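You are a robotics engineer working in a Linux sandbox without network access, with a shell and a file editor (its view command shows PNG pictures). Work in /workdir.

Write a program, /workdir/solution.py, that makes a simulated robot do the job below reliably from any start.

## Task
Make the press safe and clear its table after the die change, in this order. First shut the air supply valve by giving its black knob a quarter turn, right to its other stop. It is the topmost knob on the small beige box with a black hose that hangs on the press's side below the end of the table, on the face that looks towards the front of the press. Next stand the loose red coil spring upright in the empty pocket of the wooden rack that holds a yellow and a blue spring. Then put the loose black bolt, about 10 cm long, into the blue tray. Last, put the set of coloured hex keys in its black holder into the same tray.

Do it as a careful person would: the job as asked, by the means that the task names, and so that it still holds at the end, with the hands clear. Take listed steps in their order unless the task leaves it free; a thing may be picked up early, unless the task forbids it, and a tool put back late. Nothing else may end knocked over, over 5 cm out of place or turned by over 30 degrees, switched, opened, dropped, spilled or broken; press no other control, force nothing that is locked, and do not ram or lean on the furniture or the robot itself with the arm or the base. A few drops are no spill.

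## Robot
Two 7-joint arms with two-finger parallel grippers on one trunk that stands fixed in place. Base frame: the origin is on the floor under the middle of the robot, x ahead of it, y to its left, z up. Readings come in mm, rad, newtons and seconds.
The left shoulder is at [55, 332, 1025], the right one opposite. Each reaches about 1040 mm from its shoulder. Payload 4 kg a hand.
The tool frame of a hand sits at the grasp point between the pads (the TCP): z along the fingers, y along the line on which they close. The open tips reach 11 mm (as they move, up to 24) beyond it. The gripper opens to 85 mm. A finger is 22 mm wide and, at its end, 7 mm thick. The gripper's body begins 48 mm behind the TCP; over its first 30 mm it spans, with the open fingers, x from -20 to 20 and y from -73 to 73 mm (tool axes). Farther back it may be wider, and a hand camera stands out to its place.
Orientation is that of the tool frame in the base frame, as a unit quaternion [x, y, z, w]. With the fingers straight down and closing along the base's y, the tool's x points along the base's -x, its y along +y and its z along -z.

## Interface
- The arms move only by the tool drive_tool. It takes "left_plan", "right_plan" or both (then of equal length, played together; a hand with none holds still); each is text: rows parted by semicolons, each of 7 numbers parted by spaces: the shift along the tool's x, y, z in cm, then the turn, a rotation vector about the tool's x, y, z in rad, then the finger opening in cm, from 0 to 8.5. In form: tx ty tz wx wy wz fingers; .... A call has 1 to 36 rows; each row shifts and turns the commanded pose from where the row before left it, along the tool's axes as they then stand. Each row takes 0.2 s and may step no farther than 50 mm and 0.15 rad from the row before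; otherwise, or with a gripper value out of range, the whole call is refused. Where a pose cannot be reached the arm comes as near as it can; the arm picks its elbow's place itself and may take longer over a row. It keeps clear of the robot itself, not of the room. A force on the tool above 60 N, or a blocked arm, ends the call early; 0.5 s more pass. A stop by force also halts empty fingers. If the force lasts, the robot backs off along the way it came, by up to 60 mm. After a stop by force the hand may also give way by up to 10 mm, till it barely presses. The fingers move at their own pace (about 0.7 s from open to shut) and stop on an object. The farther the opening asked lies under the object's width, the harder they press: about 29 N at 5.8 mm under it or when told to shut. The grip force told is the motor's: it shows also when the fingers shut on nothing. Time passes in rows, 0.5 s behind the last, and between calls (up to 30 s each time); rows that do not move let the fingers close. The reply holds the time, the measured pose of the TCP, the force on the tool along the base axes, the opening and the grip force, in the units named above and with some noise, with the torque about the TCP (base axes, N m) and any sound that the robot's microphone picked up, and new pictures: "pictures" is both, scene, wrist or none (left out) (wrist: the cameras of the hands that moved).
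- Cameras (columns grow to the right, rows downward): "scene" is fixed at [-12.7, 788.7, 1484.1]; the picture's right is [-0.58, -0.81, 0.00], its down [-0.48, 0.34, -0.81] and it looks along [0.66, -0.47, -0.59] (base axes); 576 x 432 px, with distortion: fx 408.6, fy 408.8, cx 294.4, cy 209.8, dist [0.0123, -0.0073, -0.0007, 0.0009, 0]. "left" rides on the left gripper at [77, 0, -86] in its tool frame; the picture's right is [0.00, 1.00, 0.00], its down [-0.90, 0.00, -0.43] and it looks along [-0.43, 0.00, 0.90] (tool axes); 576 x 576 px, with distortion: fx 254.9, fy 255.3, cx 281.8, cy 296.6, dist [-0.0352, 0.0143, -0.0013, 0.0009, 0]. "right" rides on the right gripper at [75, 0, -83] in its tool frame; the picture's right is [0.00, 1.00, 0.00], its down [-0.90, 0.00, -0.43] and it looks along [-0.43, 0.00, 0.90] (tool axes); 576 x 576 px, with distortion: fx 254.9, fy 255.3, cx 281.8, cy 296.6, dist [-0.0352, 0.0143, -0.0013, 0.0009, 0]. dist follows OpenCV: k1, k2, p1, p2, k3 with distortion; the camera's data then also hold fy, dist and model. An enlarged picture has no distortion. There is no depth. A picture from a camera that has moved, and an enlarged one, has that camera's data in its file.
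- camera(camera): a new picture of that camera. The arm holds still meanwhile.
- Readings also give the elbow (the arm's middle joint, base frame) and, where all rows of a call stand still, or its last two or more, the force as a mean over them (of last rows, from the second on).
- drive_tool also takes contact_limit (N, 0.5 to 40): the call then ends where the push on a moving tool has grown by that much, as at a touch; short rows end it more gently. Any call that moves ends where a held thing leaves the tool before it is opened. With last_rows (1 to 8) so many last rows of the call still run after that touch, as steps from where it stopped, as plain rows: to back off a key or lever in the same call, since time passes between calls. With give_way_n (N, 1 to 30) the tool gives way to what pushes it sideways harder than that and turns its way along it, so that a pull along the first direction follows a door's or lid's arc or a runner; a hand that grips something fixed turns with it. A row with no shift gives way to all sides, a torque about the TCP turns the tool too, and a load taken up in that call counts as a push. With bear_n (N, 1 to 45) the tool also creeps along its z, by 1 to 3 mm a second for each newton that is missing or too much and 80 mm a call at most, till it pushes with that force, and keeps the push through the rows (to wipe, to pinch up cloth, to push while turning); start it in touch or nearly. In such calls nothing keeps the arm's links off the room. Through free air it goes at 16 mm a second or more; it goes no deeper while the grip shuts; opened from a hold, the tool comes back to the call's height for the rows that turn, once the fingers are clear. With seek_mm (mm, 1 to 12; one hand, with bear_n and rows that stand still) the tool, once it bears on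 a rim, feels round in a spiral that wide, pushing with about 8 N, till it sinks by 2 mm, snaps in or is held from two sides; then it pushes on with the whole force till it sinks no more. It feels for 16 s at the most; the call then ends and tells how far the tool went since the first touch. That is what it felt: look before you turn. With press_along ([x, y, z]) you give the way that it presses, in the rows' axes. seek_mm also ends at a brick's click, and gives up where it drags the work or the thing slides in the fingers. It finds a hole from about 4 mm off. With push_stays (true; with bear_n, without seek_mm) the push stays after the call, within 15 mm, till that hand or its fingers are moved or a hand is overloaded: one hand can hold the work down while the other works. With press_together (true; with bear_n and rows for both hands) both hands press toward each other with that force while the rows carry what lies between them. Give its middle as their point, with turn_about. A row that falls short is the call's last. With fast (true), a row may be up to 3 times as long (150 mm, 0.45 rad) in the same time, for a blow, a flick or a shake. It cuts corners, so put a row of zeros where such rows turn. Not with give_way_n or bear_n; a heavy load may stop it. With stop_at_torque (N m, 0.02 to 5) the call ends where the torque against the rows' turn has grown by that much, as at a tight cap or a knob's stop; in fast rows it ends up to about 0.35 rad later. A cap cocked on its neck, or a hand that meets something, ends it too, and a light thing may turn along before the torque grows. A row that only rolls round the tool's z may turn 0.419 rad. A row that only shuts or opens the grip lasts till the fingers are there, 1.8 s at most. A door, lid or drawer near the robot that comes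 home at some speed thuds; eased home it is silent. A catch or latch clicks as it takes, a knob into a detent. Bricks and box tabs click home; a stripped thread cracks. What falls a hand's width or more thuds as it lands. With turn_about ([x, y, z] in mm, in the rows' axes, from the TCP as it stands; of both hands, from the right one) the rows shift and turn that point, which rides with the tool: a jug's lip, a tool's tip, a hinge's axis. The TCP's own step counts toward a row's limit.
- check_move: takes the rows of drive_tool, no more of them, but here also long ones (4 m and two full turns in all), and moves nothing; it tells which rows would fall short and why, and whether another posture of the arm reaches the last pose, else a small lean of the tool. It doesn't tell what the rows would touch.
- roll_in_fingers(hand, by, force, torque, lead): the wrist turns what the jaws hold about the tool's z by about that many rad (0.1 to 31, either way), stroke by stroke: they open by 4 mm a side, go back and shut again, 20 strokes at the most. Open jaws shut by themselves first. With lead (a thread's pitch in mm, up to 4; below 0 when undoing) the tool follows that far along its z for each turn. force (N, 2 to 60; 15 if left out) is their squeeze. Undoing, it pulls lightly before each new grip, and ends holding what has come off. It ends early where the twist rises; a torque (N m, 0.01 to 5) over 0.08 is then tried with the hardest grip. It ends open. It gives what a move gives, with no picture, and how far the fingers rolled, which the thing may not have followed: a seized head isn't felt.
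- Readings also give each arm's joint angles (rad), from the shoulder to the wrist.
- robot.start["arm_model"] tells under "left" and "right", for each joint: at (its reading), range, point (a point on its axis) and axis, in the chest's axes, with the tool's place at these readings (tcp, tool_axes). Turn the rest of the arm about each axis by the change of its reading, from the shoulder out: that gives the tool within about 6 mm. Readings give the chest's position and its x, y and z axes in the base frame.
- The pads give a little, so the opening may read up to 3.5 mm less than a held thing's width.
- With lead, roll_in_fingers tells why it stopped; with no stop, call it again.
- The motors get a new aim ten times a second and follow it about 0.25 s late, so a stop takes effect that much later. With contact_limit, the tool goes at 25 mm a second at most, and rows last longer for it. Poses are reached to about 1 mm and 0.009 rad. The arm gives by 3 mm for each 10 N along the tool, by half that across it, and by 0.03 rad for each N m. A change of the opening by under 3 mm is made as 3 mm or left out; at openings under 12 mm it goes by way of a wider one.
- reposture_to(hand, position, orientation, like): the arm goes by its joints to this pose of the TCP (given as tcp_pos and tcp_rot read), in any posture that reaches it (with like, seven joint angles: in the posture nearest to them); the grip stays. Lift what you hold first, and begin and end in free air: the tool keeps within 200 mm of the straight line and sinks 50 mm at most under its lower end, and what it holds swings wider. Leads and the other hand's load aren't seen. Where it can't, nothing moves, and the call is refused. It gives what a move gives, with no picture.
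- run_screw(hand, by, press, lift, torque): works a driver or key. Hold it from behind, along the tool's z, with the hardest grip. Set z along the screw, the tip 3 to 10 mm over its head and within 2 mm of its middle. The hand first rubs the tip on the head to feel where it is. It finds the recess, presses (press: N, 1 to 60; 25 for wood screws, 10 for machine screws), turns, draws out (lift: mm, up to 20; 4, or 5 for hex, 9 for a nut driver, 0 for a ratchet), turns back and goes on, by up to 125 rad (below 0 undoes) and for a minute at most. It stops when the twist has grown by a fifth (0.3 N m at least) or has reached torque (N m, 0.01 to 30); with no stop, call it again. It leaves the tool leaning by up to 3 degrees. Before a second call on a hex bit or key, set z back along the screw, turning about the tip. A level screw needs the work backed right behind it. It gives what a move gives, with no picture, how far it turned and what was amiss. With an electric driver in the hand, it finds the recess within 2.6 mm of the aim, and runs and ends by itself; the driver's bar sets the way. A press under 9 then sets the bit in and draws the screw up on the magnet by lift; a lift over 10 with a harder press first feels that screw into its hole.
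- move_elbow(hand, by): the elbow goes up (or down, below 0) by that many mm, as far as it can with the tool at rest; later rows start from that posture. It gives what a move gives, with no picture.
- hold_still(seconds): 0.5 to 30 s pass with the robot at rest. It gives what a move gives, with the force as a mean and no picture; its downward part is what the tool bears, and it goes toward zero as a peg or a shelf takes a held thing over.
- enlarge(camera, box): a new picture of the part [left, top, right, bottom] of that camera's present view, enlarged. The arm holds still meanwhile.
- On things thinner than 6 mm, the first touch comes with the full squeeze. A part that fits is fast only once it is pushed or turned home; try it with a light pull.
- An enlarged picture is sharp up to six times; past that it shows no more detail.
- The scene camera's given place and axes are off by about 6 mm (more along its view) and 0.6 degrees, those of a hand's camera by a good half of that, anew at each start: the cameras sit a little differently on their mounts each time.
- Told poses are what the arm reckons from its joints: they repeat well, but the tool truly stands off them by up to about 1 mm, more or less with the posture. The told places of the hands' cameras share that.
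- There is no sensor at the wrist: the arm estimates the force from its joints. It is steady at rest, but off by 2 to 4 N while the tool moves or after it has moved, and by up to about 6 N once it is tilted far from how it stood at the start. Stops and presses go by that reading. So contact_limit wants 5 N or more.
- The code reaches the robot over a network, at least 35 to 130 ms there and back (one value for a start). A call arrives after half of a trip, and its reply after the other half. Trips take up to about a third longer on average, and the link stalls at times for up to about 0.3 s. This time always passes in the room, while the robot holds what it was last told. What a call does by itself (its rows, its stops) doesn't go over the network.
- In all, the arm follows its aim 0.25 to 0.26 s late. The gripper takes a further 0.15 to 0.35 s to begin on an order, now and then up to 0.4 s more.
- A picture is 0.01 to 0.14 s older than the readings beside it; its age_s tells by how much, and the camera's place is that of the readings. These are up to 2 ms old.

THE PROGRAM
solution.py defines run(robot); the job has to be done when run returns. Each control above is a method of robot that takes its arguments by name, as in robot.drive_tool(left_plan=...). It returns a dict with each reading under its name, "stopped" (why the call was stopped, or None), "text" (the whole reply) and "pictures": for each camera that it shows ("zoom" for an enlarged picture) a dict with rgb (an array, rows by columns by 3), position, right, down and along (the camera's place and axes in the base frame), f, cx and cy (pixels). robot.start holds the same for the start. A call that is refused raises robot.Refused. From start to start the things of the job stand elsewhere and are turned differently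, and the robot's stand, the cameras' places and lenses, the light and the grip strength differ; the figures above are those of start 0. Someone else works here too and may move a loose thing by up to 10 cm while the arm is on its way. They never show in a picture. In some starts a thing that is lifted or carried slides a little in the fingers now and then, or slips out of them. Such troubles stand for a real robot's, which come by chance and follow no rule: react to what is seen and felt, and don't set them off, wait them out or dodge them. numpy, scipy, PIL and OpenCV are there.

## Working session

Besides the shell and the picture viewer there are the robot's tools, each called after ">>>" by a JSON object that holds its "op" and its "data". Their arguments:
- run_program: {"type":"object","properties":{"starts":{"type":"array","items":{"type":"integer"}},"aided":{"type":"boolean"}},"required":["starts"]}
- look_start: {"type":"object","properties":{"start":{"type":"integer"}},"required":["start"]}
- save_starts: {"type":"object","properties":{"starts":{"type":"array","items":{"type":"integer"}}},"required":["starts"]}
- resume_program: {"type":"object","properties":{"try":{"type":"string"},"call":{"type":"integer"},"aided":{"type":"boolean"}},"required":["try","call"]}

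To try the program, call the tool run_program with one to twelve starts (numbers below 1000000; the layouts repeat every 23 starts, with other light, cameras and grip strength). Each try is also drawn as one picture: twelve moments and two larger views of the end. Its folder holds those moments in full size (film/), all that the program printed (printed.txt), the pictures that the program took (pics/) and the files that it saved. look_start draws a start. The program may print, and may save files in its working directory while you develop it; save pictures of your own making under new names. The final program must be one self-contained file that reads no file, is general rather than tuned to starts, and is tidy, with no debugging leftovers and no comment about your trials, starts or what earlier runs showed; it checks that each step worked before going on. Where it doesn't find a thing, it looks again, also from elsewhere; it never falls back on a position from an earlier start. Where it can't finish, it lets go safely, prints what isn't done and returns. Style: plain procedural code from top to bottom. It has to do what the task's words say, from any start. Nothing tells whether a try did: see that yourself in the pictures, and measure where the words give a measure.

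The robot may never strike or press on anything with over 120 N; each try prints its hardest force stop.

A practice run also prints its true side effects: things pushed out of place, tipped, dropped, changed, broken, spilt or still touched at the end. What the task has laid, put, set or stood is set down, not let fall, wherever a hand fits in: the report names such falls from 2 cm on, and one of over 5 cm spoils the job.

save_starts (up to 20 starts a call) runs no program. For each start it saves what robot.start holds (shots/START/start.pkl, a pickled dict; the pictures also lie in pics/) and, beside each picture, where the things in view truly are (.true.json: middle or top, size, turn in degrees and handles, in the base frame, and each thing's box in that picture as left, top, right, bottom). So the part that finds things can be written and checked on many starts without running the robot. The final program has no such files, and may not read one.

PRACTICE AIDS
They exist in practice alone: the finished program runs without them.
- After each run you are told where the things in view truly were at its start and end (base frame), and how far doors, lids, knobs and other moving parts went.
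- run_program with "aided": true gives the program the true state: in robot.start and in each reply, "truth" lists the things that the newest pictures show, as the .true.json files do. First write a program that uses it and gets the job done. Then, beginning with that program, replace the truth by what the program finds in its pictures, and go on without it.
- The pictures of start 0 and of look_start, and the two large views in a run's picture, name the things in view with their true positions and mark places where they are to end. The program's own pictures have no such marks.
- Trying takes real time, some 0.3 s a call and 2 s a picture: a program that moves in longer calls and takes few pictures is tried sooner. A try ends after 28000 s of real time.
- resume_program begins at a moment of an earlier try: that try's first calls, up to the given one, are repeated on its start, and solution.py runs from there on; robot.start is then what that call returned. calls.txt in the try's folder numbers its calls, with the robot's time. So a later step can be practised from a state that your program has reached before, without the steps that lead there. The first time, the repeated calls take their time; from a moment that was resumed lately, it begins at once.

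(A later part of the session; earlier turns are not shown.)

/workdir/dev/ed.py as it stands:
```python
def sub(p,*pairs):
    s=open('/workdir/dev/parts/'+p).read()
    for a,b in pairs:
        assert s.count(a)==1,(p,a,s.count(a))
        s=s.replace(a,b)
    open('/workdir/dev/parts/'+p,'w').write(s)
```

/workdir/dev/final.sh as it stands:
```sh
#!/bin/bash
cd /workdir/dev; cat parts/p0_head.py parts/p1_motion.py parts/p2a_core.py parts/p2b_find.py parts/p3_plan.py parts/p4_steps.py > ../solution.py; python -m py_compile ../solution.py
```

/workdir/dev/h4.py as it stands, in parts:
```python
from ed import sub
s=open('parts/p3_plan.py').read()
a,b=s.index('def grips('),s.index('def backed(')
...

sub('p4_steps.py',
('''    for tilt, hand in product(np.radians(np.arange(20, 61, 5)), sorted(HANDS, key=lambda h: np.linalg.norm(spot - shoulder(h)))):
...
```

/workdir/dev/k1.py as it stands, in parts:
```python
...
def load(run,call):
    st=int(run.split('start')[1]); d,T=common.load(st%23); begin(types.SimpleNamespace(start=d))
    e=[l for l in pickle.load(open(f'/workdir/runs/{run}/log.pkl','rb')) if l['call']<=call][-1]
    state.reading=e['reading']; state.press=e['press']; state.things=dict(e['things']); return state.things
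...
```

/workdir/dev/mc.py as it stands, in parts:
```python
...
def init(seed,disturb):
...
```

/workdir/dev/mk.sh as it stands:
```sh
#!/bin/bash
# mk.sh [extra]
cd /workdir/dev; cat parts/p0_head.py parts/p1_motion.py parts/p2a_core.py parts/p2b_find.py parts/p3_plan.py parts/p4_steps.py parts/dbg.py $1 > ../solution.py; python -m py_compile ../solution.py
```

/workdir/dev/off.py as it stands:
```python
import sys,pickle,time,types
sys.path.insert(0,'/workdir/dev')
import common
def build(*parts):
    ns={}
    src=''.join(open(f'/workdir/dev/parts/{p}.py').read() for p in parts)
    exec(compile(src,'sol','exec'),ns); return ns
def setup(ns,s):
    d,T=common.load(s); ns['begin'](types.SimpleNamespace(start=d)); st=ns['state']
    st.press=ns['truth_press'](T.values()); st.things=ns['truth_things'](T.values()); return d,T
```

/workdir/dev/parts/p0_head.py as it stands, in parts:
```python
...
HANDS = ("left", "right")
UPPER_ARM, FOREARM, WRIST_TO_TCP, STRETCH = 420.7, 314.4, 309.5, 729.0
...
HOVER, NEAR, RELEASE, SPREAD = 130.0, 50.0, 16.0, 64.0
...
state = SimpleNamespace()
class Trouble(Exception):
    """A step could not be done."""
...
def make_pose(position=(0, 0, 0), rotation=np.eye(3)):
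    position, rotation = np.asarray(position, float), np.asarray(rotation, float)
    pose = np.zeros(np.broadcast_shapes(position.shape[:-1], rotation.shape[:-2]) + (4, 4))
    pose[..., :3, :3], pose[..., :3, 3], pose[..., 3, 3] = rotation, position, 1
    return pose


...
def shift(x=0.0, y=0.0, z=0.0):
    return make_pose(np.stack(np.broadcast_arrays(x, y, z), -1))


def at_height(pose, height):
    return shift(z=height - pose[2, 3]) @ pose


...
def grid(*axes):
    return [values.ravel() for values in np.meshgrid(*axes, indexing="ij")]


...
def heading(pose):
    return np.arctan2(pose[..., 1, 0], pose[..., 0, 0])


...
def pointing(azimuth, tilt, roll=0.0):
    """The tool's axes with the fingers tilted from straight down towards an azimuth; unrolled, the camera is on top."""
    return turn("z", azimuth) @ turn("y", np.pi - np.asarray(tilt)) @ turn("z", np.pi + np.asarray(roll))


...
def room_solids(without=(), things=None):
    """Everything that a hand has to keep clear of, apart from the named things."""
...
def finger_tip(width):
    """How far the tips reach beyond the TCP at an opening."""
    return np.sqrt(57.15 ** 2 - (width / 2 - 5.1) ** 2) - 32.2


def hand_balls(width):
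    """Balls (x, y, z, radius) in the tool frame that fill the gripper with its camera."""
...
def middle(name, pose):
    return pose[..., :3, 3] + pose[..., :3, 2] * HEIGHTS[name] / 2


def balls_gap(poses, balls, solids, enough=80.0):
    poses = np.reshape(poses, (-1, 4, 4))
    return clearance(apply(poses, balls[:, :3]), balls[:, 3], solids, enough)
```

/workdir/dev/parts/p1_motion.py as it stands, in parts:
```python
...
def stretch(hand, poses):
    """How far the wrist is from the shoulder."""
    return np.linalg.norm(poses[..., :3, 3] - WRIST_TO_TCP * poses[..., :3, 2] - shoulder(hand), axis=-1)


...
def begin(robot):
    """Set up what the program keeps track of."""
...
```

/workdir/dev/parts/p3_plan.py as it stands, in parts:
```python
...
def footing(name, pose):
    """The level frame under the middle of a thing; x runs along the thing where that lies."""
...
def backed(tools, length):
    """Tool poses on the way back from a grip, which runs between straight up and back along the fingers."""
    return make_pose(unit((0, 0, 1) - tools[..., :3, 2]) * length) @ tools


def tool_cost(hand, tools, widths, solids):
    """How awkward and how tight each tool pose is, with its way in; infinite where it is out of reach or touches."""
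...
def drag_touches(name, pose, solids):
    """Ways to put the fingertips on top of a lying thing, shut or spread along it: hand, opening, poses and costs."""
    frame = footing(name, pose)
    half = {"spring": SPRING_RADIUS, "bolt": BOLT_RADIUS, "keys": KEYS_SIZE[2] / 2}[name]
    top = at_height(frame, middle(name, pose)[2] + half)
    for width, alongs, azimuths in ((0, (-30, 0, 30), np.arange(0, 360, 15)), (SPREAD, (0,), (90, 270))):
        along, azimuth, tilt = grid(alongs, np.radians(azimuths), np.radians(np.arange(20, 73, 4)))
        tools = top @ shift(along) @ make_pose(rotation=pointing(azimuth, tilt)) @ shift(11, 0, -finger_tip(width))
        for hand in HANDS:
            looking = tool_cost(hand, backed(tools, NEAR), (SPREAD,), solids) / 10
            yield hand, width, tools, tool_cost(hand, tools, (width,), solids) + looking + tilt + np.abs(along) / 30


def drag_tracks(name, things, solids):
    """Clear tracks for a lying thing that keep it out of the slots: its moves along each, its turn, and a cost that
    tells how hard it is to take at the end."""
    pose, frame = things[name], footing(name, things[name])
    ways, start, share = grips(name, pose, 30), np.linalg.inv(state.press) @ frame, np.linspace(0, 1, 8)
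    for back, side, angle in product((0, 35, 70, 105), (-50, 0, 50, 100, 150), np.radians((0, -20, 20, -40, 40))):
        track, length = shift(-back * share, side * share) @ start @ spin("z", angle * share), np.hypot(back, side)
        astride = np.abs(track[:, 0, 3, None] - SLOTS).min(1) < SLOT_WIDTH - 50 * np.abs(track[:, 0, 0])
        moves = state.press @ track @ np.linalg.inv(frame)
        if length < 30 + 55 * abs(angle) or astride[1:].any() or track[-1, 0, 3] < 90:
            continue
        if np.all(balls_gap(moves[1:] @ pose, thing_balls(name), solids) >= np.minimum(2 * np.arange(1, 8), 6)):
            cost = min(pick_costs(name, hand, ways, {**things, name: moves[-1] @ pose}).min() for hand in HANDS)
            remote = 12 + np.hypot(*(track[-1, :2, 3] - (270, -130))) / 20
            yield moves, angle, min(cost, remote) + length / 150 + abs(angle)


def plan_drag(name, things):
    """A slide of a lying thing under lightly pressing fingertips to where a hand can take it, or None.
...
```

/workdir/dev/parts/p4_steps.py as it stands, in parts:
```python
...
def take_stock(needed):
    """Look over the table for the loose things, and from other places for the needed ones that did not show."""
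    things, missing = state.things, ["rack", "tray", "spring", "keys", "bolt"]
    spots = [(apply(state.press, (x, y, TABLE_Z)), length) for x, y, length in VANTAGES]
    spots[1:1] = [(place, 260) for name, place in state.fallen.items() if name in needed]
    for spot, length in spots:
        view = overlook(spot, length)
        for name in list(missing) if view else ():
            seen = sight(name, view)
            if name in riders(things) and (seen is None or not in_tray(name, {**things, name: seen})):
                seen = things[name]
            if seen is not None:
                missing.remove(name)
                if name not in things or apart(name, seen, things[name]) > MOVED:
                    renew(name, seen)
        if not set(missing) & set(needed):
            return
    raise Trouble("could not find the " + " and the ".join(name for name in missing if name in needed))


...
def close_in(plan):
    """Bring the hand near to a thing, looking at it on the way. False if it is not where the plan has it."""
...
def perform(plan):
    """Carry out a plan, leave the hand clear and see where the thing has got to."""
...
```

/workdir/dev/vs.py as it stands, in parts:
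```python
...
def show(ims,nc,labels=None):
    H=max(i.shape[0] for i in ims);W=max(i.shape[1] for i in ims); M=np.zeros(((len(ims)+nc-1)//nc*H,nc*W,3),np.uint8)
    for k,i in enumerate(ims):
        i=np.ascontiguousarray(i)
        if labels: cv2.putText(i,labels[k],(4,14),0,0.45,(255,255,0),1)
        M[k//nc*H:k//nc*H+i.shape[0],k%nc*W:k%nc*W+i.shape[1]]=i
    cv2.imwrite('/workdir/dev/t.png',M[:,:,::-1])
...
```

```bash
cd /workdir/dev; cat > k3.py <<'EOF'
from mc import *
seed=int(sys.argv[1]); init(seed,seed>=1000); state.press,state.things,state.tray_home=pickle.load(open(f'mc_fail_{seed}.pkl','rb')); th=state.things
name='keys'; pose=th[name]; solids=room_solids((name,'table'),th)
frame=footing(name,pose); top=at_height(frame,middle(name,pose)[2]+14)
for roll in (0,45,-45,90,-90,180):
  along,az,tilt=grid((-45,-30,0,30,45),np.radians(np.arange(0,360,5)),np.radians(np.arange(20,80,2)))
  tools=top@shift(along)@make_pose(rotation=pointing(az,tilt,np.radians(roll)))@shift(11*np.cos(np.radians(roll)),0,-finger_tip(0))
  for hand in HANDS:
    r=stretch(hand,tools); ok=r<STRETCH
    if not ok.any(): continue
    g=balls_gap(tools[ok],hand_balls(0),solids); i=np.argmax(g)
    c=tool_cost(hand,tools,(0,),solids); l=tool_cost(hand,backed(tools,NEAR),(SPREAD,),solids)
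    print(roll,hand,ok.sum(),'gap',g[i].round(1),along[ok][i],np.degrees(az[ok][i]).round(),np.degrees(tilt[ok][i]).round(),'finite',np.isfinite(c).sum(),np.isfinite(c+l).sum())
EOF
python k3.py 1074
```

```text
0 right 763 gap 8.3 0 0.0 66.0 finite 0 0
45 right 793 gap -4.1 30 5.0 66.0 finite 0 0
-45 right 789 gap 17.6 -45 0.0 54.0 finite 67 67
90 right 825 gap 9.0 -45 350.0 68.0 finite 2 2
-90 right 825 gap 12.3 -30 350.0 76.0 finite 32 32
180 right 763 gap 8.3 0 0.0 66.0 finite 0 0
```

```bash
cd /workdir/dev; cp -r parts parts_v6; cat ed.py; cat exp3.py; python - <<'EOF'
from ed import sub
sub('p3_plan.py',
('''    for width, alongs, azimuths in ((0, (-30, 0, 30), np.arange(0, 360, 15)), (SPREAD, (0,), (90, 270))):
        along, azimuth, tilt = grid(alongs, np.radians(azimuths), np.radians(np.arange(20, 73, 4)))
        tools = top @ shift(along) @ make_pose(rotation=pointing(azimuth, tilt)) @ shift(11, 0, -finger_tip(width))
        for hand in HANDS:
            looking = tool_cost(hand, backed(tools, NEAR), (SPREAD,), solids) / 10
            yield hand, width, tools, tool_cost(hand, tools, (width,), solids) + looking + tilt + np.abs(along) / 30
''','''    for width, alongs, azimuths, rolls in ((0, (-30, 0, 30), np.arange(0, 360, 15), (0, -0.7, 0.7)),
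                                           (SPREAD, (0,), (90, 270), (0,))):
        along, azimuth, tilt, roll = grid(alongs, np.radians(azimuths), np.radians(np.arange(20, 73, 4)), rolls)
        corner = shift(11, -7 * np.sign(roll), -finger_tip(width))
        tools = top @ shift(along) @ make_pose(rotation=pointing(azimuth, tilt, roll)) @ corner
        for hand in HANDS:
            cost = tool_cost(hand, backed(tools, NEAR), (SPREAD,), solids) / 10 + np.abs(along) / 30 + 8 * np.abs(roll)
            yield hand, width, tools, cost + tool_cost(hand, tools, (width,), solids) + tilt
'''),
('''        if length < 30 + 55 * abs(angle) or astride[1:].any() or track[-1, 0, 3] < 90:
''','''        if not (length or angle) or astride[1:].any() or track[-1, 0, 3] < 90:
'''),
('''            yield moves, angle, min(cost, remote) + length / 150 + abs(angle)
''','''            yield moves, angle, min(cost, remote) + length / 150 + abs(angle) + 6 * (length < 30 + 55 * abs(angle))
'''))
EOF
(python mc.py 1074, > a.txt &  python mc.py 1041, > b.txt; wait; cat a.txt b.txt)
```

```text
def sub(p,*pairs):
    s=open('/workdir/dev/parts/'+p).read()
    for a,b in pairs:
        assert s.count(a)==1,(p,a,s.count(a))
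        s=s.replace(a,b)
    open('/workdir/dev/parts/'+p,'w').write(s)

RUNS=[('027_start105',109),('031_start243',168),('031_start491',132),('034_start1020',135)]
def run(robot):
    global drive
    begin(robot); best=None
    for r,c in RUNS:
        for l in pickle.load(open(f'/workdir/runs/{r}/log.pkl','rb')):
            d=sum(np.linalg.norm(np.array(l['reading'][h+'_tcp_pos'])-state.reading[h+'_tcp_pos']) for h in HANDS)+abs(l['call']-c)
            if best is None or d<best[0]: best=d,l,r
    _,l,r=best; print(r,l['call'])
    state.press,state.mount,state.things=l['press'],l['mount'],dict(l['things'])
    keep=drive
    def drive(hand,poses,*a,**k):
        s=keep(hand,poses,*a,**k); p=tool_pose(hand)
        if 'origin' in k:
            rr=call('camera',camera='scene'); t=[t for t in rr['truth'] if t['name']=='parts tray'][0]
            print(p[:2,3].round(),(p-poses[-1])[:3,3].round(0),opening(hand),[round(x) for x in t['centre']],t.get('tilt'),(s or '')[:7])
        return s
    put_in_tray('keys'); put_tray_back()
OK   1074 16 keys-36-41 bolt/r/c6/t50 | Dkeys/r/c13/t64 keys/r/c4/t45 tray/r/c4/t55 keys/r/c7/t35 | tray/r/c6/t55 | 65s
OK   1041 6 tray-58-43 bolt/r/c5/t45 | Dkeys/r/c8/t52 Dkeys/r/c10/t36 tray/r/c3/t40 keys/r/c7/t35 | tray/r/c4/t55 | 38s
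```

```bash
cd /workdir/dev; for s in 1051 1041 1043; do grep -n -B8 "PLAN \(move\|drag\)-keys" ../runs/060_start$s/debug.txt | head -9 | grep "picture\|PLAN" | cut -c1-120; done
cat > exp4.py <<'EOF'

RUNS=['060_start1051','060_start1041','060_start1043']
def run(robot):
    global drag_touches, drag_tracks
    begin(robot); best=None
    for r in RUNS:
        for l in pickle.load(open(f'/workdir/runs/{r}/log.pkl','rb')):
            d=abs(l['time']-robot.start['time_s'])+sum(np.linalg.norm(np.array(l['reading'][h+'_tcp_pos'])-state.reading[h+'_tcp_pos']) for h in HANDS)
            if best is None or d<best[0]: best=d,l,r
    _,l,r=best; print(r,l['call'])
    state.press,state.mount,state.things=l['press'],l['mount'],dict(l['things'])
    take_stock(('keys',))
    T,K=drag_touches,drag_tracks
    def rolled(name,pose,solids):
        for hand,width,tools,cost in T(name,pose,solids):
            if width==0: yield hand,width,tools,np.where(np.abs(tools[:,2,1])>0.1,cost,np.inf)
    def short(n):
        def f(name,things,solids):
            for moves,angle,cost in K(name,things,solids):
                length=np.linalg.norm((moves[-1]@things[name]-things[name])[:2,3])
                if abs(angle)>0.5 and (length<5 if n==0 else 20<length<55): yield moves,angle,cost
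        return f
    for what,drag_touches,drag_tracks in (('rolled',rolled,K),('pure',T,short(0)),('short',T,short(1)),('pure',T,short(0))):
        state.tried=[]
        p=plan_drag('keys',state.things)
        if not p: print(what,'no plan'); continue
        a=state.things['keys']
        if close_in(p): perform(p)
        take_stock(('keys',)); b=state.things['keys']
        print(what,*[f"{x[:2,3].round()} {np.degrees(heading(x)):.0f} up{x[2,2]:.1f} |" for x in (a,p.goal,b)])
EOF
./mk.sh exp4.py
```

```text
93-  [92] picture bolt left bolt [946. -77. 954.] -37
95-  [94] picture stock
101:PLAN move-keys/r/c6/t60 from [1054.71 -424.23  900.  ] to [ 741.21 -314.89  900.  ]
93-  [91] picture bolt left bolt [947. -19. 954.] -14
95-  [93] picture stock
101:PLAN drag-keys/r/c5/t56 from [ 986.82 -221.9   900.  ] to [ 881.82 -222.52  900.  ]
93-  [92] picture bolt left bolt [955.  55. 954.] 73
95-  [98] picture stock
101:PLAN drag-keys/r/c6/t60 from [ 963.51 -282.53  900.  ] to [ 893.58 -182.49  900.  ]
```

>>> {"op": "resume_program", "data": {"try": "060_start1041", "call": 93, "aided": true}}

```text
start 1041: the program crashed; ended at 258 s after 0 calls; force stops 0; side effects: none; picture: runs/061_start1041/film.png
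truly, at the start (base frame, mm): air supply valve middle [626.0, -87.0, 533.0], turned to 45.0 degrees (shut -45.0, open 45.0); die spring middle [904.0, -312.0, 945.0], turned -83.0 degrees; free spring pocket top [765.0, -410.0, 911.0], turned 90.0 degrees; short slot bolt middle [760.0, 74.0, 950.0], turned 1.0 degrees; parts tray middle [1007.0, -14.0, 937.0], turned -62.0 degrees; hex key set middle [985.0, -222.0, 914.0], turned -94.0 degrees
truly, at the end (base frame, mm): air supply valve middle [626.0, -87.0, 533.0], turned to -45.0 degrees (shut -45.0, open 45.0); die spring middle [765.0, -407.0, 957.0], turned -73.0 degrees; free spring pocket top [765.0, -410.0, 911.0], turned 90.0 degrees; short slot bolt middle [947.0, -19.0, 954.0], turned -14.0 degrees; parts tray middle [1007.0, -14.0, 937.0], turned -62.0 degrees; hex key set middle [985.0, -222.0, 914.0], turned -94.0 degrees; die spring middle [823.0, -410.0, 957.0], turned 90.0 degrees; spring rack middle [823.0, -410.0, 922.0], turned 180.0 degrees; die spring middle [881.0, -410.0, 957.0], turned 90.0 degrees
truly, parts that move: air supply valve turns from -45 (shut) to 45 (open) degrees: 45 at the start, -45 to 45 on the way, -45 at the end
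Traceback (most recent call last):
  File "solution.py", line 1710, in run
    d=abs(l['time']-robot.start['time_s'])+sum(np.linalg.norm(np.array(l['reading'][h+'_tcp_pos'])-state.reading[h+'_tcp_pos']) for h in HANDS)
          ~~~~~~~~~^~~~~~~~~~~~~~~~~~~~~~
TypeError: unsupported operand type(s) for -: 'NoneType' and 'float'
```

>>> {"op": "resume_program", "data": {"try": "060_start1043", "call": 98, "aided": true}}

```text
start 1043: the program crashed; ended at 273 s after 0 calls; force stops 0; side effects: none; picture: runs/062_start1043/film.png
truly, at the start (base frame, mm): air supply valve middle [626.0, -37.0, 533.0], turned to 45.0 degrees (shut -45.0, open 45.0); die spring middle [790.0, -248.0, 945.0], turned -91.0 degrees; free spring pocket top [765.0, -360.0, 911.0], turned 90.0 degrees; short slot bolt middle [734.0, -12.0, 950.0], turned 54.0 degrees; parts tray middle [1015.0, 49.0, 937.0], turned 103.0 degrees; hex key set middle [965.0, -285.0, 914.0], turned -104.0 degrees
truly, at the end (base frame, mm): air supply valve middle [626.0, -37.0, 533.0], turned to -45.0 degrees (shut -45.0, open 45.0); die spring middle [764.0, -360.0, 957.0], turned -103.0 degrees; free spring pocket top [765.0, -360.0, 911.0], turned 90.0 degrees; short slot bolt middle [955.0, 55.0, 954.0], turned 73.0 degrees; parts tray middle [1015.0, 49.0, 937.0], turned 103.0 degrees; hex key set middle [965.0, -285.0, 914.0], turned -104.0 degrees; die spring middle [823.0, -360.0, 957.0], turned 90.0 degrees; spring rack middle [823.0, -360.0, 922.0], turned 180.0 degrees; die spring middle [881.0, -360.0, 957.0], turned 90.0 degrees; small step block middle [1056.0, -140.0, 917.0], turned -155.0 degrees
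truly, parts that move: air supply valve turns from -45 (shut) to 45 (open) degrees: 45 at the start, -45 to 45 on the way, -45 at the end; right run button slides from 0 (shut) to 6 (open) mm: -0 at the start, -0 to -0 on the way, -0 at the end
Traceback (most recent call last):
  File "solution.py", line 1710, in run
    d=abs(l['time']-robot.start['time_s'])+sum(np.linalg.norm(np.array(l['reading'][h+'_tcp_pos'])-state.reading[h+'_tcp_pos']) for h in HANDS)
          ~~~~~~~~~^~~~~~~~~~~~~~~~~~~~~~
TypeError: unsupported operand type(s) for -: 'NoneType' and 'float'
```

>>> {"op": "resume_program", "data": {"try": "060_start1051", "call": 94, "aided": true}}

```text
start 1051: the program crashed; ended at 238 s after 0 calls; force stops 0; side effects: none; picture: runs/063_start1051/film.png
truly, at the start (base frame, mm): air supply valve middle [626.0, -137.0, 533.0], turned to 45.0 degrees (shut -45.0, open 45.0); die spring middle [726.0, -361.0, 945.0], turned 120.0 degrees; free spring pocket top [764.0, -460.0, 911.0], turned 90.0 degrees; short slot bolt middle [789.0, -148.0, 950.0], turned -38.0 degrees; parts tray middle [1004.0, -53.0, 937.0], turned -48.0 degrees; hex key set middle [1054.0, -427.0, 914.0], turned -36.0 degrees
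truly, at the end (base frame, mm): air supply valve middle [626.0, -137.0, 533.0], turned to -45.0 degrees (shut -45.0, open 45.0); die spring middle [764.0, -459.0, 957.0], turned 118.0 degrees; free spring pocket top [764.0, -460.0, 911.0], turned 90.0 degrees; short slot bolt middle [946.0, -77.0, 954.0], turned -37.0 degrees; parts tray middle [1004.0, -53.0, 937.0], turned -48.0 degrees; hex key set middle [1054.0, -427.0, 914.0], turned -36.0 degrees; die spring middle [822.0, -460.0, 957.0], turned 90.0 degrees; spring rack middle [822.0, -460.0, 922.0], turned 180.0 degrees; die spring middle [880.0, -460.0, 957.0], turned 90.0 degrees
truly, parts that move: air supply valve turns from -45 (shut) to 45 (open) degrees: 45 at the start, -45 to 45 on the way, -45 at the end
Traceback (most recent call last):
  File "solution.py", line 1710, in run
    d=abs(l['time']-robot.start['time_s'])+sum(np.linalg.norm(np.array(l['reading'][h+'_tcp_pos'])-state.reading[h+'_tcp_pos']) for h in HANDS)
          ~~~~~~~~~^~~~~~~~~~~~~~~~~~~~~~
TypeError: unsupported operand type(s) for -: 'NoneType' and 'float'
```

```bash
cd /workdir/dev; python - <<'EOF'
s=open('exp4.py').read()
s=s.replace("RUNS=['060_start1051','060_start1041','060_start1043']","RUNS=[('060_start1051',94),('060_start1041',93),('060_start1043',98)]").replace("for r in RUNS","for r,c in RUNS").replace("abs(l['time']-robot.start['time_s'])","abs(l['call']-c)")
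open('exp4.py','w').write(s)
EOF
./mk.sh exp4.py
```

```text
(no output)
```

>>> {"op": "resume_program", "data": {"try": "060_start1041", "call": 93, "aided": true}}

```text
start 1041: the program ran to its end; ended at 481 s after 91 calls; force stops 0; side effects: none; picture: runs/064_start1041/film.png
truly, at the start (base frame, mm): air supply valve middle [626.0, -87.0, 533.0], turned to 45.0 degrees (shut -45.0, open 45.0); die spring middle [904.0, -312.0, 945.0], turned -83.0 degrees; free spring pocket top [765.0, -410.0, 911.0], turned 90.0 degrees; short slot bolt middle [760.0, 74.0, 950.0], turned 1.0 degrees; parts tray middle [1007.0, -14.0, 937.0], turned -62.0 degrees; hex key set middle [985.0, -222.0, 914.0], turned -94.0 degrees
truly, at the end (base frame, mm): air supply valve middle [626.0, -87.0, 533.0], turned to -45.0 degrees (shut -45.0, open 45.0); die spring middle [765.0, -407.0, 957.0], turned -73.0 degrees; free spring pocket top [765.0, -410.0, 911.0], turned 90.0 degrees; short slot bolt middle [947.0, -19.0, 954.0], turned -14.0 degrees; parts tray middle [1007.0, -14.0, 937.0], turned -62.0 degrees; hex key set middle [877.0, -125.0, 914.0], turned -117.0 degrees; die spring middle [823.0, -410.0, 957.0], turned 90.0 degrees; spring rack middle [823.0, -410.0, 922.0], turned 180.0 degrees; die spring middle [881.0, -410.0, 957.0], turned 90.0 degrees
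truly, parts that move: air supply valve turns from -45 (shut) to 45 (open) degrees: 45 at the start, -45 to 45 on the way, -45 at the end
060_start1041 93
drag-keys/r/c12/t56 rolled [ 987. -222.] -94 up1.0 | [ 882. -173.] -94 up1.0 | [ 882. -176.] -106 up1.0 |
drag-keys/l/c11/t72 pure [ 882. -176.] -106 up1.0 | [ 882. -176.] -146 up1.0 | [ 884. -175.] -128 up1.0 |
drag-keys/l/c14/t72 short [ 884. -175.] -128 up1.0 | [ 884. -125.] -88 up1.0 | [ 875. -128.] -97 up1.0 |
drag-keys/l/c11/t60 pure [ 875. -128.] -97 up1.0 | [ 875. -128.] -137 up1.0 | [ 876. -126.] -116 up1.0 |
```

>>> {"op": "resume_program", "data": {"try": "060_start1051", "call": 94, "aided": true}}

```text
start 1051: the program ran to its end; ended at 293 s after 21 calls; force stops 0; side effects: none; picture: runs/065_start1051/film.png
truly, at the start (base frame, mm): air supply valve middle [626.0, -137.0, 533.0], turned to 45.0 degrees (shut -45.0, open 45.0); die spring middle [726.0, -361.0, 945.0], turned 120.0 degrees; free spring pocket top [764.0, -460.0, 911.0], turned 90.0 degrees; short slot bolt middle [789.0, -148.0, 950.0], turned -38.0 degrees; parts tray middle [1004.0, -53.0, 937.0], turned -48.0 degrees; hex key set middle [1054.0, -427.0, 914.0], turned -36.0 degrees
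truly, at the end (base frame, mm): air supply valve middle [626.0, -137.0, 533.0], turned to -45.0 degrees (shut -45.0, open 45.0); die spring middle [764.0, -459.0, 957.0], turned 118.0 degrees; free spring pocket top [764.0, -460.0, 911.0], turned 90.0 degrees; short slot bolt middle [946.0, -77.0, 954.0], turned -37.0 degrees; parts tray middle [1004.0, -53.0, 937.0], turned -48.0 degrees; hex key set middle [943.0, -327.0, 914.0], turned -36.0 degrees; die spring middle [822.0, -460.0, 957.0], turned 90.0 degrees; spring rack middle [822.0, -460.0, 922.0], turned 180.0 degrees; die spring middle [880.0, -460.0, 957.0], turned 90.0 degrees
truly, parts that move: air supply valve turns from -45 (shut) to 45 (open) degrees: 45 at the start, -45 to 45 on the way, -45 at the end
060_start1051 94
drag-keys/r/c12/t68 rolled [1055. -424.] -37 up1.0 | [ 949. -325.] -37 up1.0 | [ 943. -325.] -36 up1.0 |
pure no plan
short no plan
pure no plan
```

```bash
cd /workdir/runs; python - <<'EOF'
import glob,re,collections
n=0; c=collections.Counter(); ex=collections.defaultdict(list)
for d in sorted(glob.glob('0[2-6]*')):
    try: p=open(d+'/printed.txt').read()
    except: continue
    if not p.startswith('move-spring') and not p.startswith('drag-spring'): continue
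    n+=1
    t=p.split()
    last=None
    for w in t:
        if w.startswith(('move-','drag-')): last=w.split('/')[0]; c[last]+=1
        if w=='SLIP' and last: c['SLIP '+last]+=1; ex[last].append(d); last=None
print(n,c)
for k in ('move-bolt','move-spring','move-tray'): print(k,ex[k])
EOF
```

```text
117 Counter({'move-keys': 234, 'move-tray': 195, 'move-bolt': 192, 'move-spring': 135, 'drag-keys': 48, 'SLIP move-keys': 20, 'SLIP move-bolt': 14, 'SLIP move-spring': 9, 'drag-spring': 4})
move-bolt ['021_start26', '021_start30', '021_start31', '023_start79', '023_start79', '023_start79', '023_start79', '024_start36', '027_start109', '029_start460', '031_start243', '031_start243', '031_start485', '035_start1032']
move-spring ['021_start27', '021_start31', '023_start69', '023_start84', '027_start113', '029_start468', '031_start498', '031_start503', '031_start503']
move-tray []
```

```bash
cd /workdir/dev; grep -n "locate keys\|picture stock\|picture again" ../runs/060_start1044/debug.txt | cut -c1-150 | head -24; cat g1.py; ls ../runs/060_start1044/pics | head -30 | tr '\n' ' '
```

```text
15:  [22] picture stock
18:  [24] picture again
21:     locate keys [0.4] None   14.8s
39:  [53] picture stock
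43:     locate keys [0.41] None   17.5s
67:  [73] picture stock
71:     locate keys [0.42] None   16.2s
95:  [94] picture stock
99:     locate keys [0.42] None   13.6s
101:  [96] picture stock
102:     locate keys [0.66] ([817.0, -297.0, 914.0], 19, 'up 1.0') err -0.8 0.0 0.0 yaw 0.1  9.2s
127:  [119] picture stock
131:     locate keys [0.41, 0.41] ([815.0, -298.0, 914.0], 17, 'up 1.0') err -2.9 0.4 0.0 yaw -1.8 moved 3 11.0s
137:     locate keys [0.56] ([817.0, -297.0, 914.0], 19, 'up 1.0') err -0.5 0.4 0.0 yaw -0.2 moved 1 0.4s
140:     locate keys [0.57] ([818.0, -297.0, 914.0], 19, 'up 1.0') err 0.1 0.4 0.0 yaw 0.4 moved 1 0.5s
154:     locate keys [0.74] ([841.0, -35.0, 918.0], 10, 'up 1.0') err 0.3 0.2 0.0 yaw -0.2 moved 1 0.6s
155:  [139] picture stock
159:     locate keys [0.69] ([838.0, -35.0, 918.0], 12, 'up 1.0') err -2.9 0.2 0.0 yaw 2.0 moved 4 0.4s
from vs import *
import sys
# g1.py run call name [half]
run,name=sys.argv[1],sys.argv[2]; calls=[int(c) for c in sys.argv[3].split(',')]; half=int(sys.argv[4]) if len(sys.argv)>4 else None
ims=[];labs=[]
for e in entries('/workdir/runs/'+run):
    if e['call'] in calls:
        v=view_of(e); state.press=e['press']; state.things=dict(e['things']); state.fallen={}
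        T=truth_of(e).get(name); m=view_for(name,v,False)
        print(e['call'],e['tag'],T is not None and agreement(m,thing_outline(name),T,1.5))
        ims.append(overlay(m,[(thing_outline(name),T,(0,255,0))] if T is not None else [],middle(name,T) if half else None,half,mask=True)); labs.append(f"{e['call']} {e['tag']}")
show(ims,min(3,len(ims)),labs)
000_left.json 000_left.png 000_right.json 000_right.png 000_scene.json 000_scene.png 012_left.json 012_left.png 015_left.json 015_left.png 017_left.json 017_left.png 018_right.json 018_right.png 021_right.json 021_right.png 023_right.json 023_right.png 028_right.json 028_right.png 031_right.json 031_right.png 044_left.json 044_left.png 047_left.json 047_left.png 055_left.json 055_left.png 068_right.json 068_right.png 
```

```bash
cd /workdir/dev; python g1.py 060_start1044 keys 22,24,96 90
```

```text
22 stock [0.39 1.  ]
24 again [0.47 1.  ]
96 stock [0.65 1.  ]
```

View /workdir/dev/t.png

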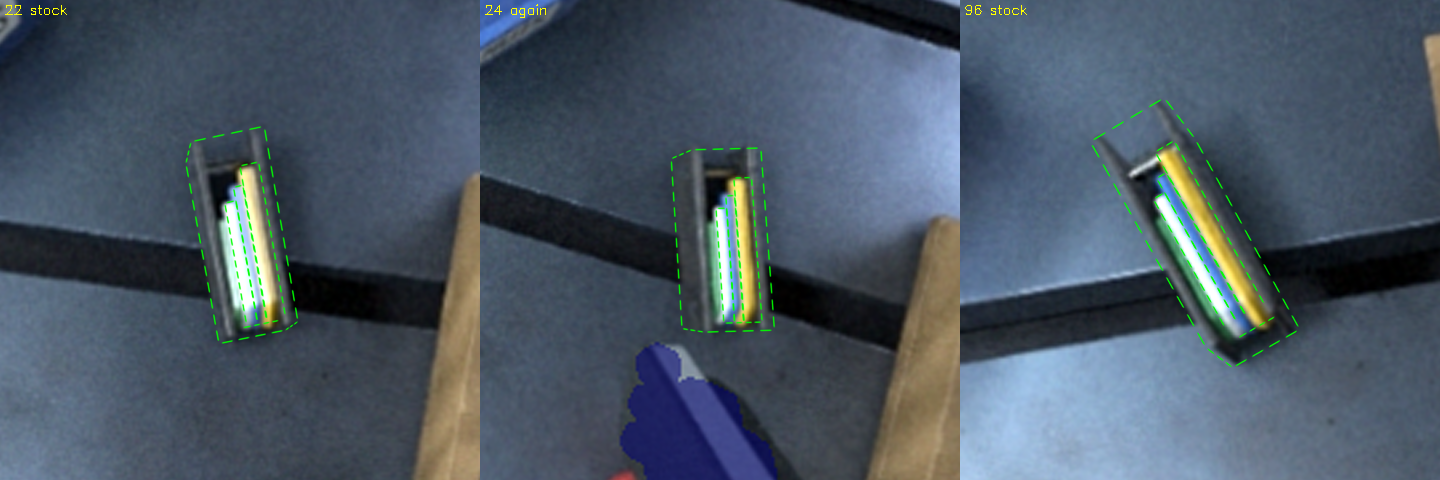

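```bash
cd /workdir/dev; python - <<'EOF'
from ed import sub
sub('p4_steps.py',
('''    """Look over the table for the loose things, and from other places for the needed ones that did not show."""
''','''    """Look over the table for the loose things, and from other places while a needed or unknown one does not show."""
'''),
('''        if not set(missing) & set(needed):
            return
    raise Trouble("could not find the " + " and the ".join(name for name in missing if name in needed))
''','''        if all(name in things and name not in needed for name in missing):
            return
    if set(missing) & set(needed):
        raise Trouble("could not find the " + " and the ".join(name for name in missing if name in needed))
'''))
EOF
grep -n "state.things\[\|things\[\"" parts/p3_plan.py | head -40
```

```text
147:    return things["rack"] @ shift(-POCKET_PITCH, 0, POCKET_FLOOR)
160:    goals = things["tray"] @ shift(x, y, TRAY_FLOOR) @ spin("z", yaw) @ plain_rest(name, things[name])
161:    solids = thing_solids("tray", things["tray"])[:4]
172:    tray = things["tray"]
201:        if balls_gap(between([things["tray"], pulled["tray"]], 20, 1), thing_balls("tray"), solids)[1:].min() < 4:
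267:    place = apply(np.linalg.inv(things["tray"]), middle(name, things[name]))
273:    place = apply(np.linalg.inv(pocket(things)), middle("spring", things["spring"]))
274:    return bool(abs(things["spring"][2, 2]) > 0.98 and np.all(np.abs(place - (0, 0, SPRING_LENGTH / 2)) < 12))
285:    leans = 0.1 < abs(things["spring"][2, 2]) < 0.98
300:    goals = between([things["tray"], state.tray_home], 5, 0.05)[::-1][:5]
```

```bash
cd /workdir/dev; python - <<'EOF'
from ed import sub
sub('p3_plan.py',
('''    tray = things["tray"]
    room =''','''    if "tray" not in things:
        return
    tray = things["tray"]
    room ='''))
EOF
./final.sh; awk 'length>120{print FILENAME": "FNR}' ../solution.py; wc -l ../solution.py; python -m pyflakes ../solution.py 2>&1 | head; cp ../solution.py final_v3.py; cp -r parts parts_v7; md5sum ../solution.py
```

```text
1605 ../solution.py
python3.13: No module named pyflakes
621eb56f6c86d3d20aa02df4790a5c49  ../solution.py
```

>>> {"op": "run_program", "data": {"starts": [2001,2002,2003,2004,2005,2006,2007,2008,2009,2010,2011,2012]}}

```text
start 2001: the program ran to its end; ended at 330 s after 148 calls; force stops 0; side effects: none; picture: runs/066_start2001/film.png
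truly, at the start (base frame, mm): air supply valve middle [504.0, 311.0, 533.0], turned to 45.0 degrees (shut -45.0, open 45.0); die spring middle [848.0, 349.0, 945.0], turned -134.0 degrees; free spring pocket top [831.0, 180.0, 911.0], turned 135.0 degrees; short slot bolt middle [493.0, 515.0, 950.0], turned 121.0 degrees; parts tray middle [706.0, 621.0, 937.0], turned -116.0 degrees; hex key set middle [938.0, 487.0, 914.0], turned 27.0 degrees
truly, at the end (base frame, mm): air supply valve middle [504.0, 311.0, 533.0], turned to -45.0 degrees (shut -45.0, open 45.0); die spring middle [831.0, 178.0, 957.0], turned -130.0 degrees; free spring pocket top [831.0, 180.0, 911.0], turned 135.0 degrees; short slot bolt middle [772.0, 616.0, 954.0], turned 162.0 degrees; parts tray middle [706.0, 621.0, 937.0], turned -116.0 degrees; hex key set middle [678.0, 634.0, 918.0], turned 23.0 degrees
truly, parts that move: air supply valve turns from -45 (shut) to 45 (open) degrees: 45 at the start, -45 to 45 on the way, -45 at the end; right run button slides from 0 (shut) to 6 (open) mm: -0 at the start, -0 to -0 on the way, -0 at the end; left run button slides from 0 (shut) to 6 (open) mm: -0 at the start, -0 to -0 on the way, -0 at the end

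start 2002: the program ran to its end; ended at 493 s after 221 calls; force stops 0; side effects: none; picture: runs/066_start2002/film.png
truly, at the start (base frame, mm): air supply valve middle [626.0, -36.0, 533.0], turned to 45.0 degrees (shut -45.0, open 45.0); die spring middle [885.0, -282.0, 945.0], turned 160.0 degrees; free spring pocket top [765.0, -360.0, 911.0], turned 90.0 degrees; short slot bolt middle [693.0, -98.0, 950.0], turned 54.0 degrees; parts tray middle [983.0, 76.0, 937.0], turned -79.0 degrees; hex key set middle [950.0, -166.0, 914.0], turned -72.0 degrees
truly, at the end (base frame, mm): air supply valve middle [626.0, -36.0, 533.0], turned to -45.0 degrees (shut -45.0, open 45.0); die spring middle [764.0, -358.0, 957.0], turned -163.0 degrees; free spring pocket top [765.0, -360.0, 911.0], turned 90.0 degrees; short slot bolt middle [927.0, 87.0, 954.0], turned 81.0 degrees; parts tray middle [988.0, 73.0, 937.0], turned -79.0 degrees; hex key set middle [1016.0, 90.0, 918.0], turned 31.0 degrees
truly, parts that move: air supply valve turns from -45 (shut) to 45 (open) degrees: 45 at the start, -45 to 45 on the way, -45 at the end; right run button slides from 0 (shut) to 6 (open) mm: -0 at the start, -0 to -0 on the way, -0 at the end

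start 2003: the program ran to its end; ended at 532 s after 252 calls; force stops 0; side effects: none; picture: runs/066_start2003/film.png
truly, at the start (base frame, mm): air supply valve middle [626.0, -86.0, 533.0], turned to 45.0 degrees (shut -45.0, open 45.0); die spring middle [736.0, -232.0, 945.0], turned -11.0 degrees; free spring pocket top [765.0, -410.0, 911.0], turned 90.0 degrees; short slot bolt middle [771.0, -46.0, 950.0], turned -179.0 degrees; parts tray middle [946.0, -2.0, 937.0], turned 17.0 degrees; hex key set middle [990.0, -369.0, 914.0], turned -72.0 degrees
truly, at the end (base frame, mm): air supply valve middle [626.0, -86.0, 533.0], turned to -45.0 degrees (shut -45.0, open 45.0); die spring middle [765.0, -411.0, 957.0], turned -26.0 degrees; free spring pocket top [765.0, -410.0, 911.0], turned 90.0 degrees; short slot bolt middle [904.0, 47.0, 954.0], turned -161.0 degrees; parts tray middle [944.0, -4.0, 937.0], turned 17.0 degrees; hex key set middle [952.0, -34.0, 918.0], turned 16.0 degrees
truly, parts that move: air supply valve turns from -45 (shut) to 45 (open) degrees: 45 at the start, -45 to 45 on the way, -45 at the end

start 2004: the program ran to its end; ended at 426 s after 179 calls; force stops 0; side effects: none; picture: runs/066_start2004/film.png
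truly, at the start (base frame, mm): air supply valve middle [576.0, -87.0, 533.0], turned to 45.0 degrees (shut -45.0, open 45.0); die spring middle [695.0, -492.0, 945.0], turned 69.0 degrees; free spring pocket top [715.0, -410.0, 911.0], turned 90.0 degrees; short slot bolt middle [676.0, -144.0, 950.0], turned 140.0 degrees; parts tray middle [908.0, 12.0, 937.0], turned 4.0 degrees; hex key set middle [896.0, -225.0, 914.0], turned 148.0 degrees
truly, at the end (base frame, mm): air supply valve middle [576.0, -87.0, 533.0], turned to -45.0 degrees (shut -45.0, open 45.0); die spring middle [714.0, -411.0, 957.0], turned 81.0 degrees; free spring pocket top [715.0, -410.0, 911.0], turned 90.0 degrees; short slot bolt middle [876.0, 68.0, 954.0], turned -174.0 degrees; parts tray middle [905.0, 10.0, 937.0], turned 5.0 degrees; hex key set middle [908.0, -6.0, 918.0], turned -164.0 degrees
truly, parts that move: air supply valve turns from -45 (shut) to 45 (open) degrees: 45 at the start, -45 to 45 on the way, -45 at the end; right run button slides from 0 (shut) to 6 (open) mm: -0 at the start, -0 to -0 on the way, -0 at the end

start 2005: the program ran to its end; ended at 342 s after 171 calls; force stops 0; side effects: none; picture: runs/066_start2005/film.png
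truly, at the start (base frame, mm): air supply valve middle [626.0, -37.0, 533.0], turned to 45.0 degrees (shut -45.0, open 45.0); die spring middle [721.0, -188.0, 945.0], turned 91.0 degrees; free spring pocket top [765.0, -360.0, 911.0], turned 90.0 degrees; short slot bolt middle [717.0, -56.0, 950.0], turned 50.0 degrees; parts tray middle [914.0, 38.0, 937.0], turned 109.0 degrees; hex key set middle [848.0, -220.0, 914.0], turned 142.0 degrees
truly, at the end (base frame, mm): air supply valve middle [626.0, -37.0, 533.0], turned to -45.0 degrees (shut -45.0, open 45.0); die spring middle [763.0, -359.0, 957.0], turned 65.0 degrees; free spring pocket top [765.0, -360.0, 911.0], turned 90.0 degrees; short slot bolt middle [860.0, -7.0, 954.0], turned 38.0 degrees; parts tray middle [908.0, 37.0, 937.0], turned 109.0 degrees; hex key set middle [942.0, 34.0, 918.0], turned 178.0 degrees
truly, parts that move: air supply valve turns from -45 (shut) to 45 (open) degrees: 45 at the start, -45 to 45 on the way, -45 at the end

start 2006: the program ran to its end; ended at 368 s after 166 calls; force stops 0; side effects: none; picture: runs/066_start2006/film.png
truly, at the start (base frame, mm): air supply valve middle [504.0, 311.0, 533.0], turned to 45.0 degrees (shut -45.0, open 45.0); die spring middle [746.0, 210.0, 945.0], turned -7.0 degrees; free spring pocket top [831.0, 180.0, 911.0], turned 135.0 degrees; short slot bolt middle [672.0, 394.0, 950.0], turned 60.0 degrees; parts tray middle [780.0, 680.0, 937.0], turned -48.0 degrees; hex key set middle [943.0, 400.0, 914.0], turned 102.0 degrees
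truly, at the end (base frame, mm): air supply valve middle [504.0, 311.0, 533.0], turned to -45.0 degrees (shut -45.0, open 45.0); die spring middle [832.0, 180.0, 957.0], turned 14.0 degrees; free spring pocket top [831.0, 180.0, 911.0], turned 135.0 degrees; short slot bolt middle [751.0, 620.0, 954.0], turned 51.0 degrees; parts tray middle [779.0, 678.0, 937.0], turned -48.0 degrees; hex key set middle [808.0, 695.0, 918.0], turned 152.0 degrees
truly, parts that move: air supply valve turns from -45 (shut) to 45 (open) degrees: 45 at the start, -45 to 45 on the way, -45 at the end; right run button slides from 0 (shut) to 6 (open) mm: -0 at the start, -0 to -0 on the way, -0 at the end

start 2007: the program ran to its end; ended at 479 s after 208 calls; force stops 0; side effects: none; picture: runs/066_start2007/film.png
truly, at the start (base frame, mm): air supply valve middle [626.0, -86.0, 533.0], turned to 45.0 degrees (shut -45.0, open 45.0); die spring middle [904.0, -312.0, 945.0], turned -82.0 degrees; free spring pocket top [765.0, -410.0, 911.0], turned 90.0 degrees; short slot bolt middle [760.0, 74.0, 950.0], turned 1.0 degrees; parts tray middle [1007.0, -14.0, 937.0], turned -62.0 degrees; hex key set middle [985.0, -222.0, 914.0], turned -94.0 degrees
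truly, at the end (base frame, mm): air supply valve middle [626.0, -86.0, 533.0], turned to -45.0 degrees (shut -45.0, open 45.0); die spring middle [764.0, -408.0, 957.0], turned -73.0 degrees; free spring pocket top [765.0, -410.0, 911.0], turned 90.0 degrees; short slot bolt middle [945.0, -21.0, 954.0], turned -21.0 degrees; parts tray middle [1006.0, -15.0, 937.0], turned -62.0 degrees; hex key set middle [1033.0, -1.0, 918.0], turned -152.0 degrees
truly, parts that move: air supply valve turns from -45 (shut) to 45 (open) degrees: 45 at the start, -45 to 45 on the way, -45 at the end

start 2008: the program ran to its end; ended at 239 s after 110 calls; force stops 0; side effects: none; picture: runs/066_start2008/film.png
truly, at the start (base frame, mm): air supply valve middle [504.0, 311.0, 533.0], turned to 45.0 degrees (shut -45.0, open 45.0); die spring middle [795.0, 403.0, 945.0], turned 36.0 degrees; free spring pocket top [831.0, 180.0, 911.0], turned 135.0 degrees; short slot bolt middle [580.0, 371.0, 950.0], turned 125.0 degrees; parts tray middle [765.0, 702.0, 937.0], turned 66.0 degrees; hex key set middle [761.0, 288.0, 914.0], turned 63.0 degrees
truly, at the end (base frame, mm): air supply valve middle [504.0, 311.0, 533.0], turned to -45.0 degrees (shut -45.0, open 45.0); die spring middle [832.0, 181.0, 957.0], turned 49.0 degrees; free spring pocket top [831.0, 180.0, 911.0], turned 135.0 degrees; short slot bolt middle [814.0, 656.0, 954.0], turned 158.0 degrees; parts tray middle [765.0, 702.0, 937.0], turned 66.0 degrees; hex key set middle [752.0, 707.0, 918.0], turned 37.0 degrees
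truly, parts that move: air supply valve turns from -45 (shut) to 45 (open) degrees: 45 at the start, -45 to 45 on the way, -45 at the end; right run button slides from 0 (shut) to 6 (open) mm: -0 at the start, -0 to -0 on the way, -0 at the end

start 2009: the program ran to its end; ended at 505 s after 223 calls; force stops 0; side effects: none; picture: runs/066_start2009/film.png
truly, at the start (base frame, mm): air supply valve middle [626.0, -37.0, 533.0], turned to 45.0 degrees (shut -45.0, open 45.0); die spring middle [790.0, -248.0, 945.0], turned -91.0 degrees; free spring pocket top [765.0, -360.0, 911.0], turned 90.0 degrees; short slot bolt middle [734.0, -12.0, 950.0], turned 54.0 degrees; parts tray middle [1015.0, 49.0, 937.0], turned 103.0 degrees; hex key set middle [965.0, -285.0, 914.0], turned -104.0 degrees
truly, at the end (base frame, mm): air supply valve middle [626.0, -37.0, 533.0], turned to -45.0 degrees (shut -45.0, open 45.0); die spring middle [765.0, -358.0, 957.0], turned -107.0 degrees; free spring pocket top [765.0, -360.0, 911.0], turned 90.0 degrees; short slot bolt middle [954.0, 57.0, 954.0], turned 57.0 degrees; parts tray middle [1014.0, 51.0, 937.0], turned 105.0 degrees; hex key set middle [1040.0, 70.0, 918.0], turned -145.0 degrees
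truly, parts that move: air supply valve turns from -45 (shut) to 45 (open) degrees: 45 at the start, -45 to 45 on the way, -45 at the end

start 2010: the program ran to its end; ended at 412 s after 181 calls; force stops 0; side effects: none; picture: runs/066_start2010/film.png
truly, at the start (base frame, mm): air supply valve middle [576.0, -137.0, 533.0], turned to 45.0 degrees (shut -45.0, open 45.0); die spring middle [656.0, -294.0, 945.0], turned -2.0 degrees; free spring pocket top [714.0, -460.0, 911.0], turned 90.0 degrees; short slot bolt middle [674.0, 5.0, 950.0], turned -65.0 degrees; parts tray middle [943.0, -48.0, 937.0], turned -40.0 degrees; hex key set middle [818.0, -297.0, 914.0], turned 19.0 degrees
truly, at the end (base frame, mm): air supply valve middle [576.0, -137.0, 533.0], turned to -45.0 degrees (shut -45.0, open 45.0); die spring middle [714.0, -461.0, 957.0], turned -32.0 degrees; free spring pocket top [714.0, -460.0, 911.0], turned 90.0 degrees; short slot bolt middle [890.0, -79.0, 954.0], turned -81.0 degrees; parts tray middle [943.0, -49.0, 937.0], turned -40.0 degrees; hex key set middle [970.0, -38.0, 918.0], turned 10.0 degrees
truly, parts that move: air supply valve turns from -45 (shut) to 45 (open) degrees: 45 at the start, -45 to 45 on the way, -45 at the end; right run button slides from 0 (shut) to 6 (open) mm: -0 at the start, -0 to -0 on the way, -0 at the end

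start 2011: the program ran to its end; ended at 267 s after 122 calls; force stops 0; side effects: none; picture: runs/066_start2011/film.png
truly, at the start (base frame, mm): air supply valve middle [504.0, 311.0, 533.0], turned to 45.0 degrees (shut -45.0, open 45.0); die spring middle [814.0, 421.0, 945.0], turned 129.0 degrees; free spring pocket top [831.0, 180.0, 911.0], turned 135.0 degrees; short slot bolt middle [614.0, 461.0, 950.0], turned 6.0 degrees; parts tray middle [758.0, 693.0, 937.0], turned 178.0 degrees; hex key set middle [708.0, 346.0, 914.0], turned -128.0 degrees
truly, at the end (base frame, mm): air supply valve middle [504.0, 311.0, 533.0], turned to -45.0 degrees (shut -45.0, open 45.0); die spring middle [831.0, 179.0, 957.0], turned 128.0 degrees; free spring pocket top [831.0, 180.0, 911.0], turned 135.0 degrees; short slot bolt middle [780.0, 634.0, 954.0], turned 6.0 degrees; parts tray middle [758.0, 693.0, 937.0], turned 178.0 degrees; hex key set middle [760.0, 708.0, 918.0], turned 178.0 degrees
truly, parts that move: air supply valve turns from -45 (shut) to 45 (open) degrees: 45 at the start, -45 to 45 on the way, -45 at the end; main switch turns from -45 (shut) to 45 (open) degrees: 45 at the start, 45 to 45 on the way, 45 at the end; right run button slides from 0 (shut) to 6 (open) mm: -0 at the start, -0 to -0 on the way, -0 at the end

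start 2012: the program ran to its end; ended at 273 s after 105 calls; force stops 0; side effects: none; picture: runs/066_start2012/film.png
truly, at the start (base frame, mm): air supply valve middle [676.0, -87.0, 533.0], turned to 45.0 degrees (shut -45.0, open 45.0); die spring middle [752.0, -271.0, 945.0], turned 180.0 degrees; free spring pocket top [815.0, -410.0, 911.0], turned 90.0 degrees; short slot bolt middle [760.0, -9.0, 950.0], turned -171.0 degrees; parts tray middle [941.0, -21.0, 937.0], turned 174.0 degrees; hex key set middle [837.0, -270.0, 914.0], turned 80.0 degrees
truly, at the end (base frame, mm): air supply valve middle [676.0, -87.0, 533.0], turned to -45.0 degrees (shut -45.0, open 45.0); die spring middle [815.0, -410.0, 957.0], turned 174.0 degrees; free spring pocket top [815.0, -410.0, 911.0], turned 90.0 degrees; short slot bolt middle [912.0, -81.0, 954.0], turned -177.0 degrees; parts tray middle [941.0, -21.0, 937.0], turned 174.0 degrees; hex key set middle [900.0, -279.0, 909.0], turned 90.0 degrees
truly, parts that move: air supply valve turns from -45 (shut) to 45 (open) degrees: 45 at the start, -45 to 45 on the way, -45 at the end
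Not done: putting the hex keys into the tray (no hand can reach it).
```

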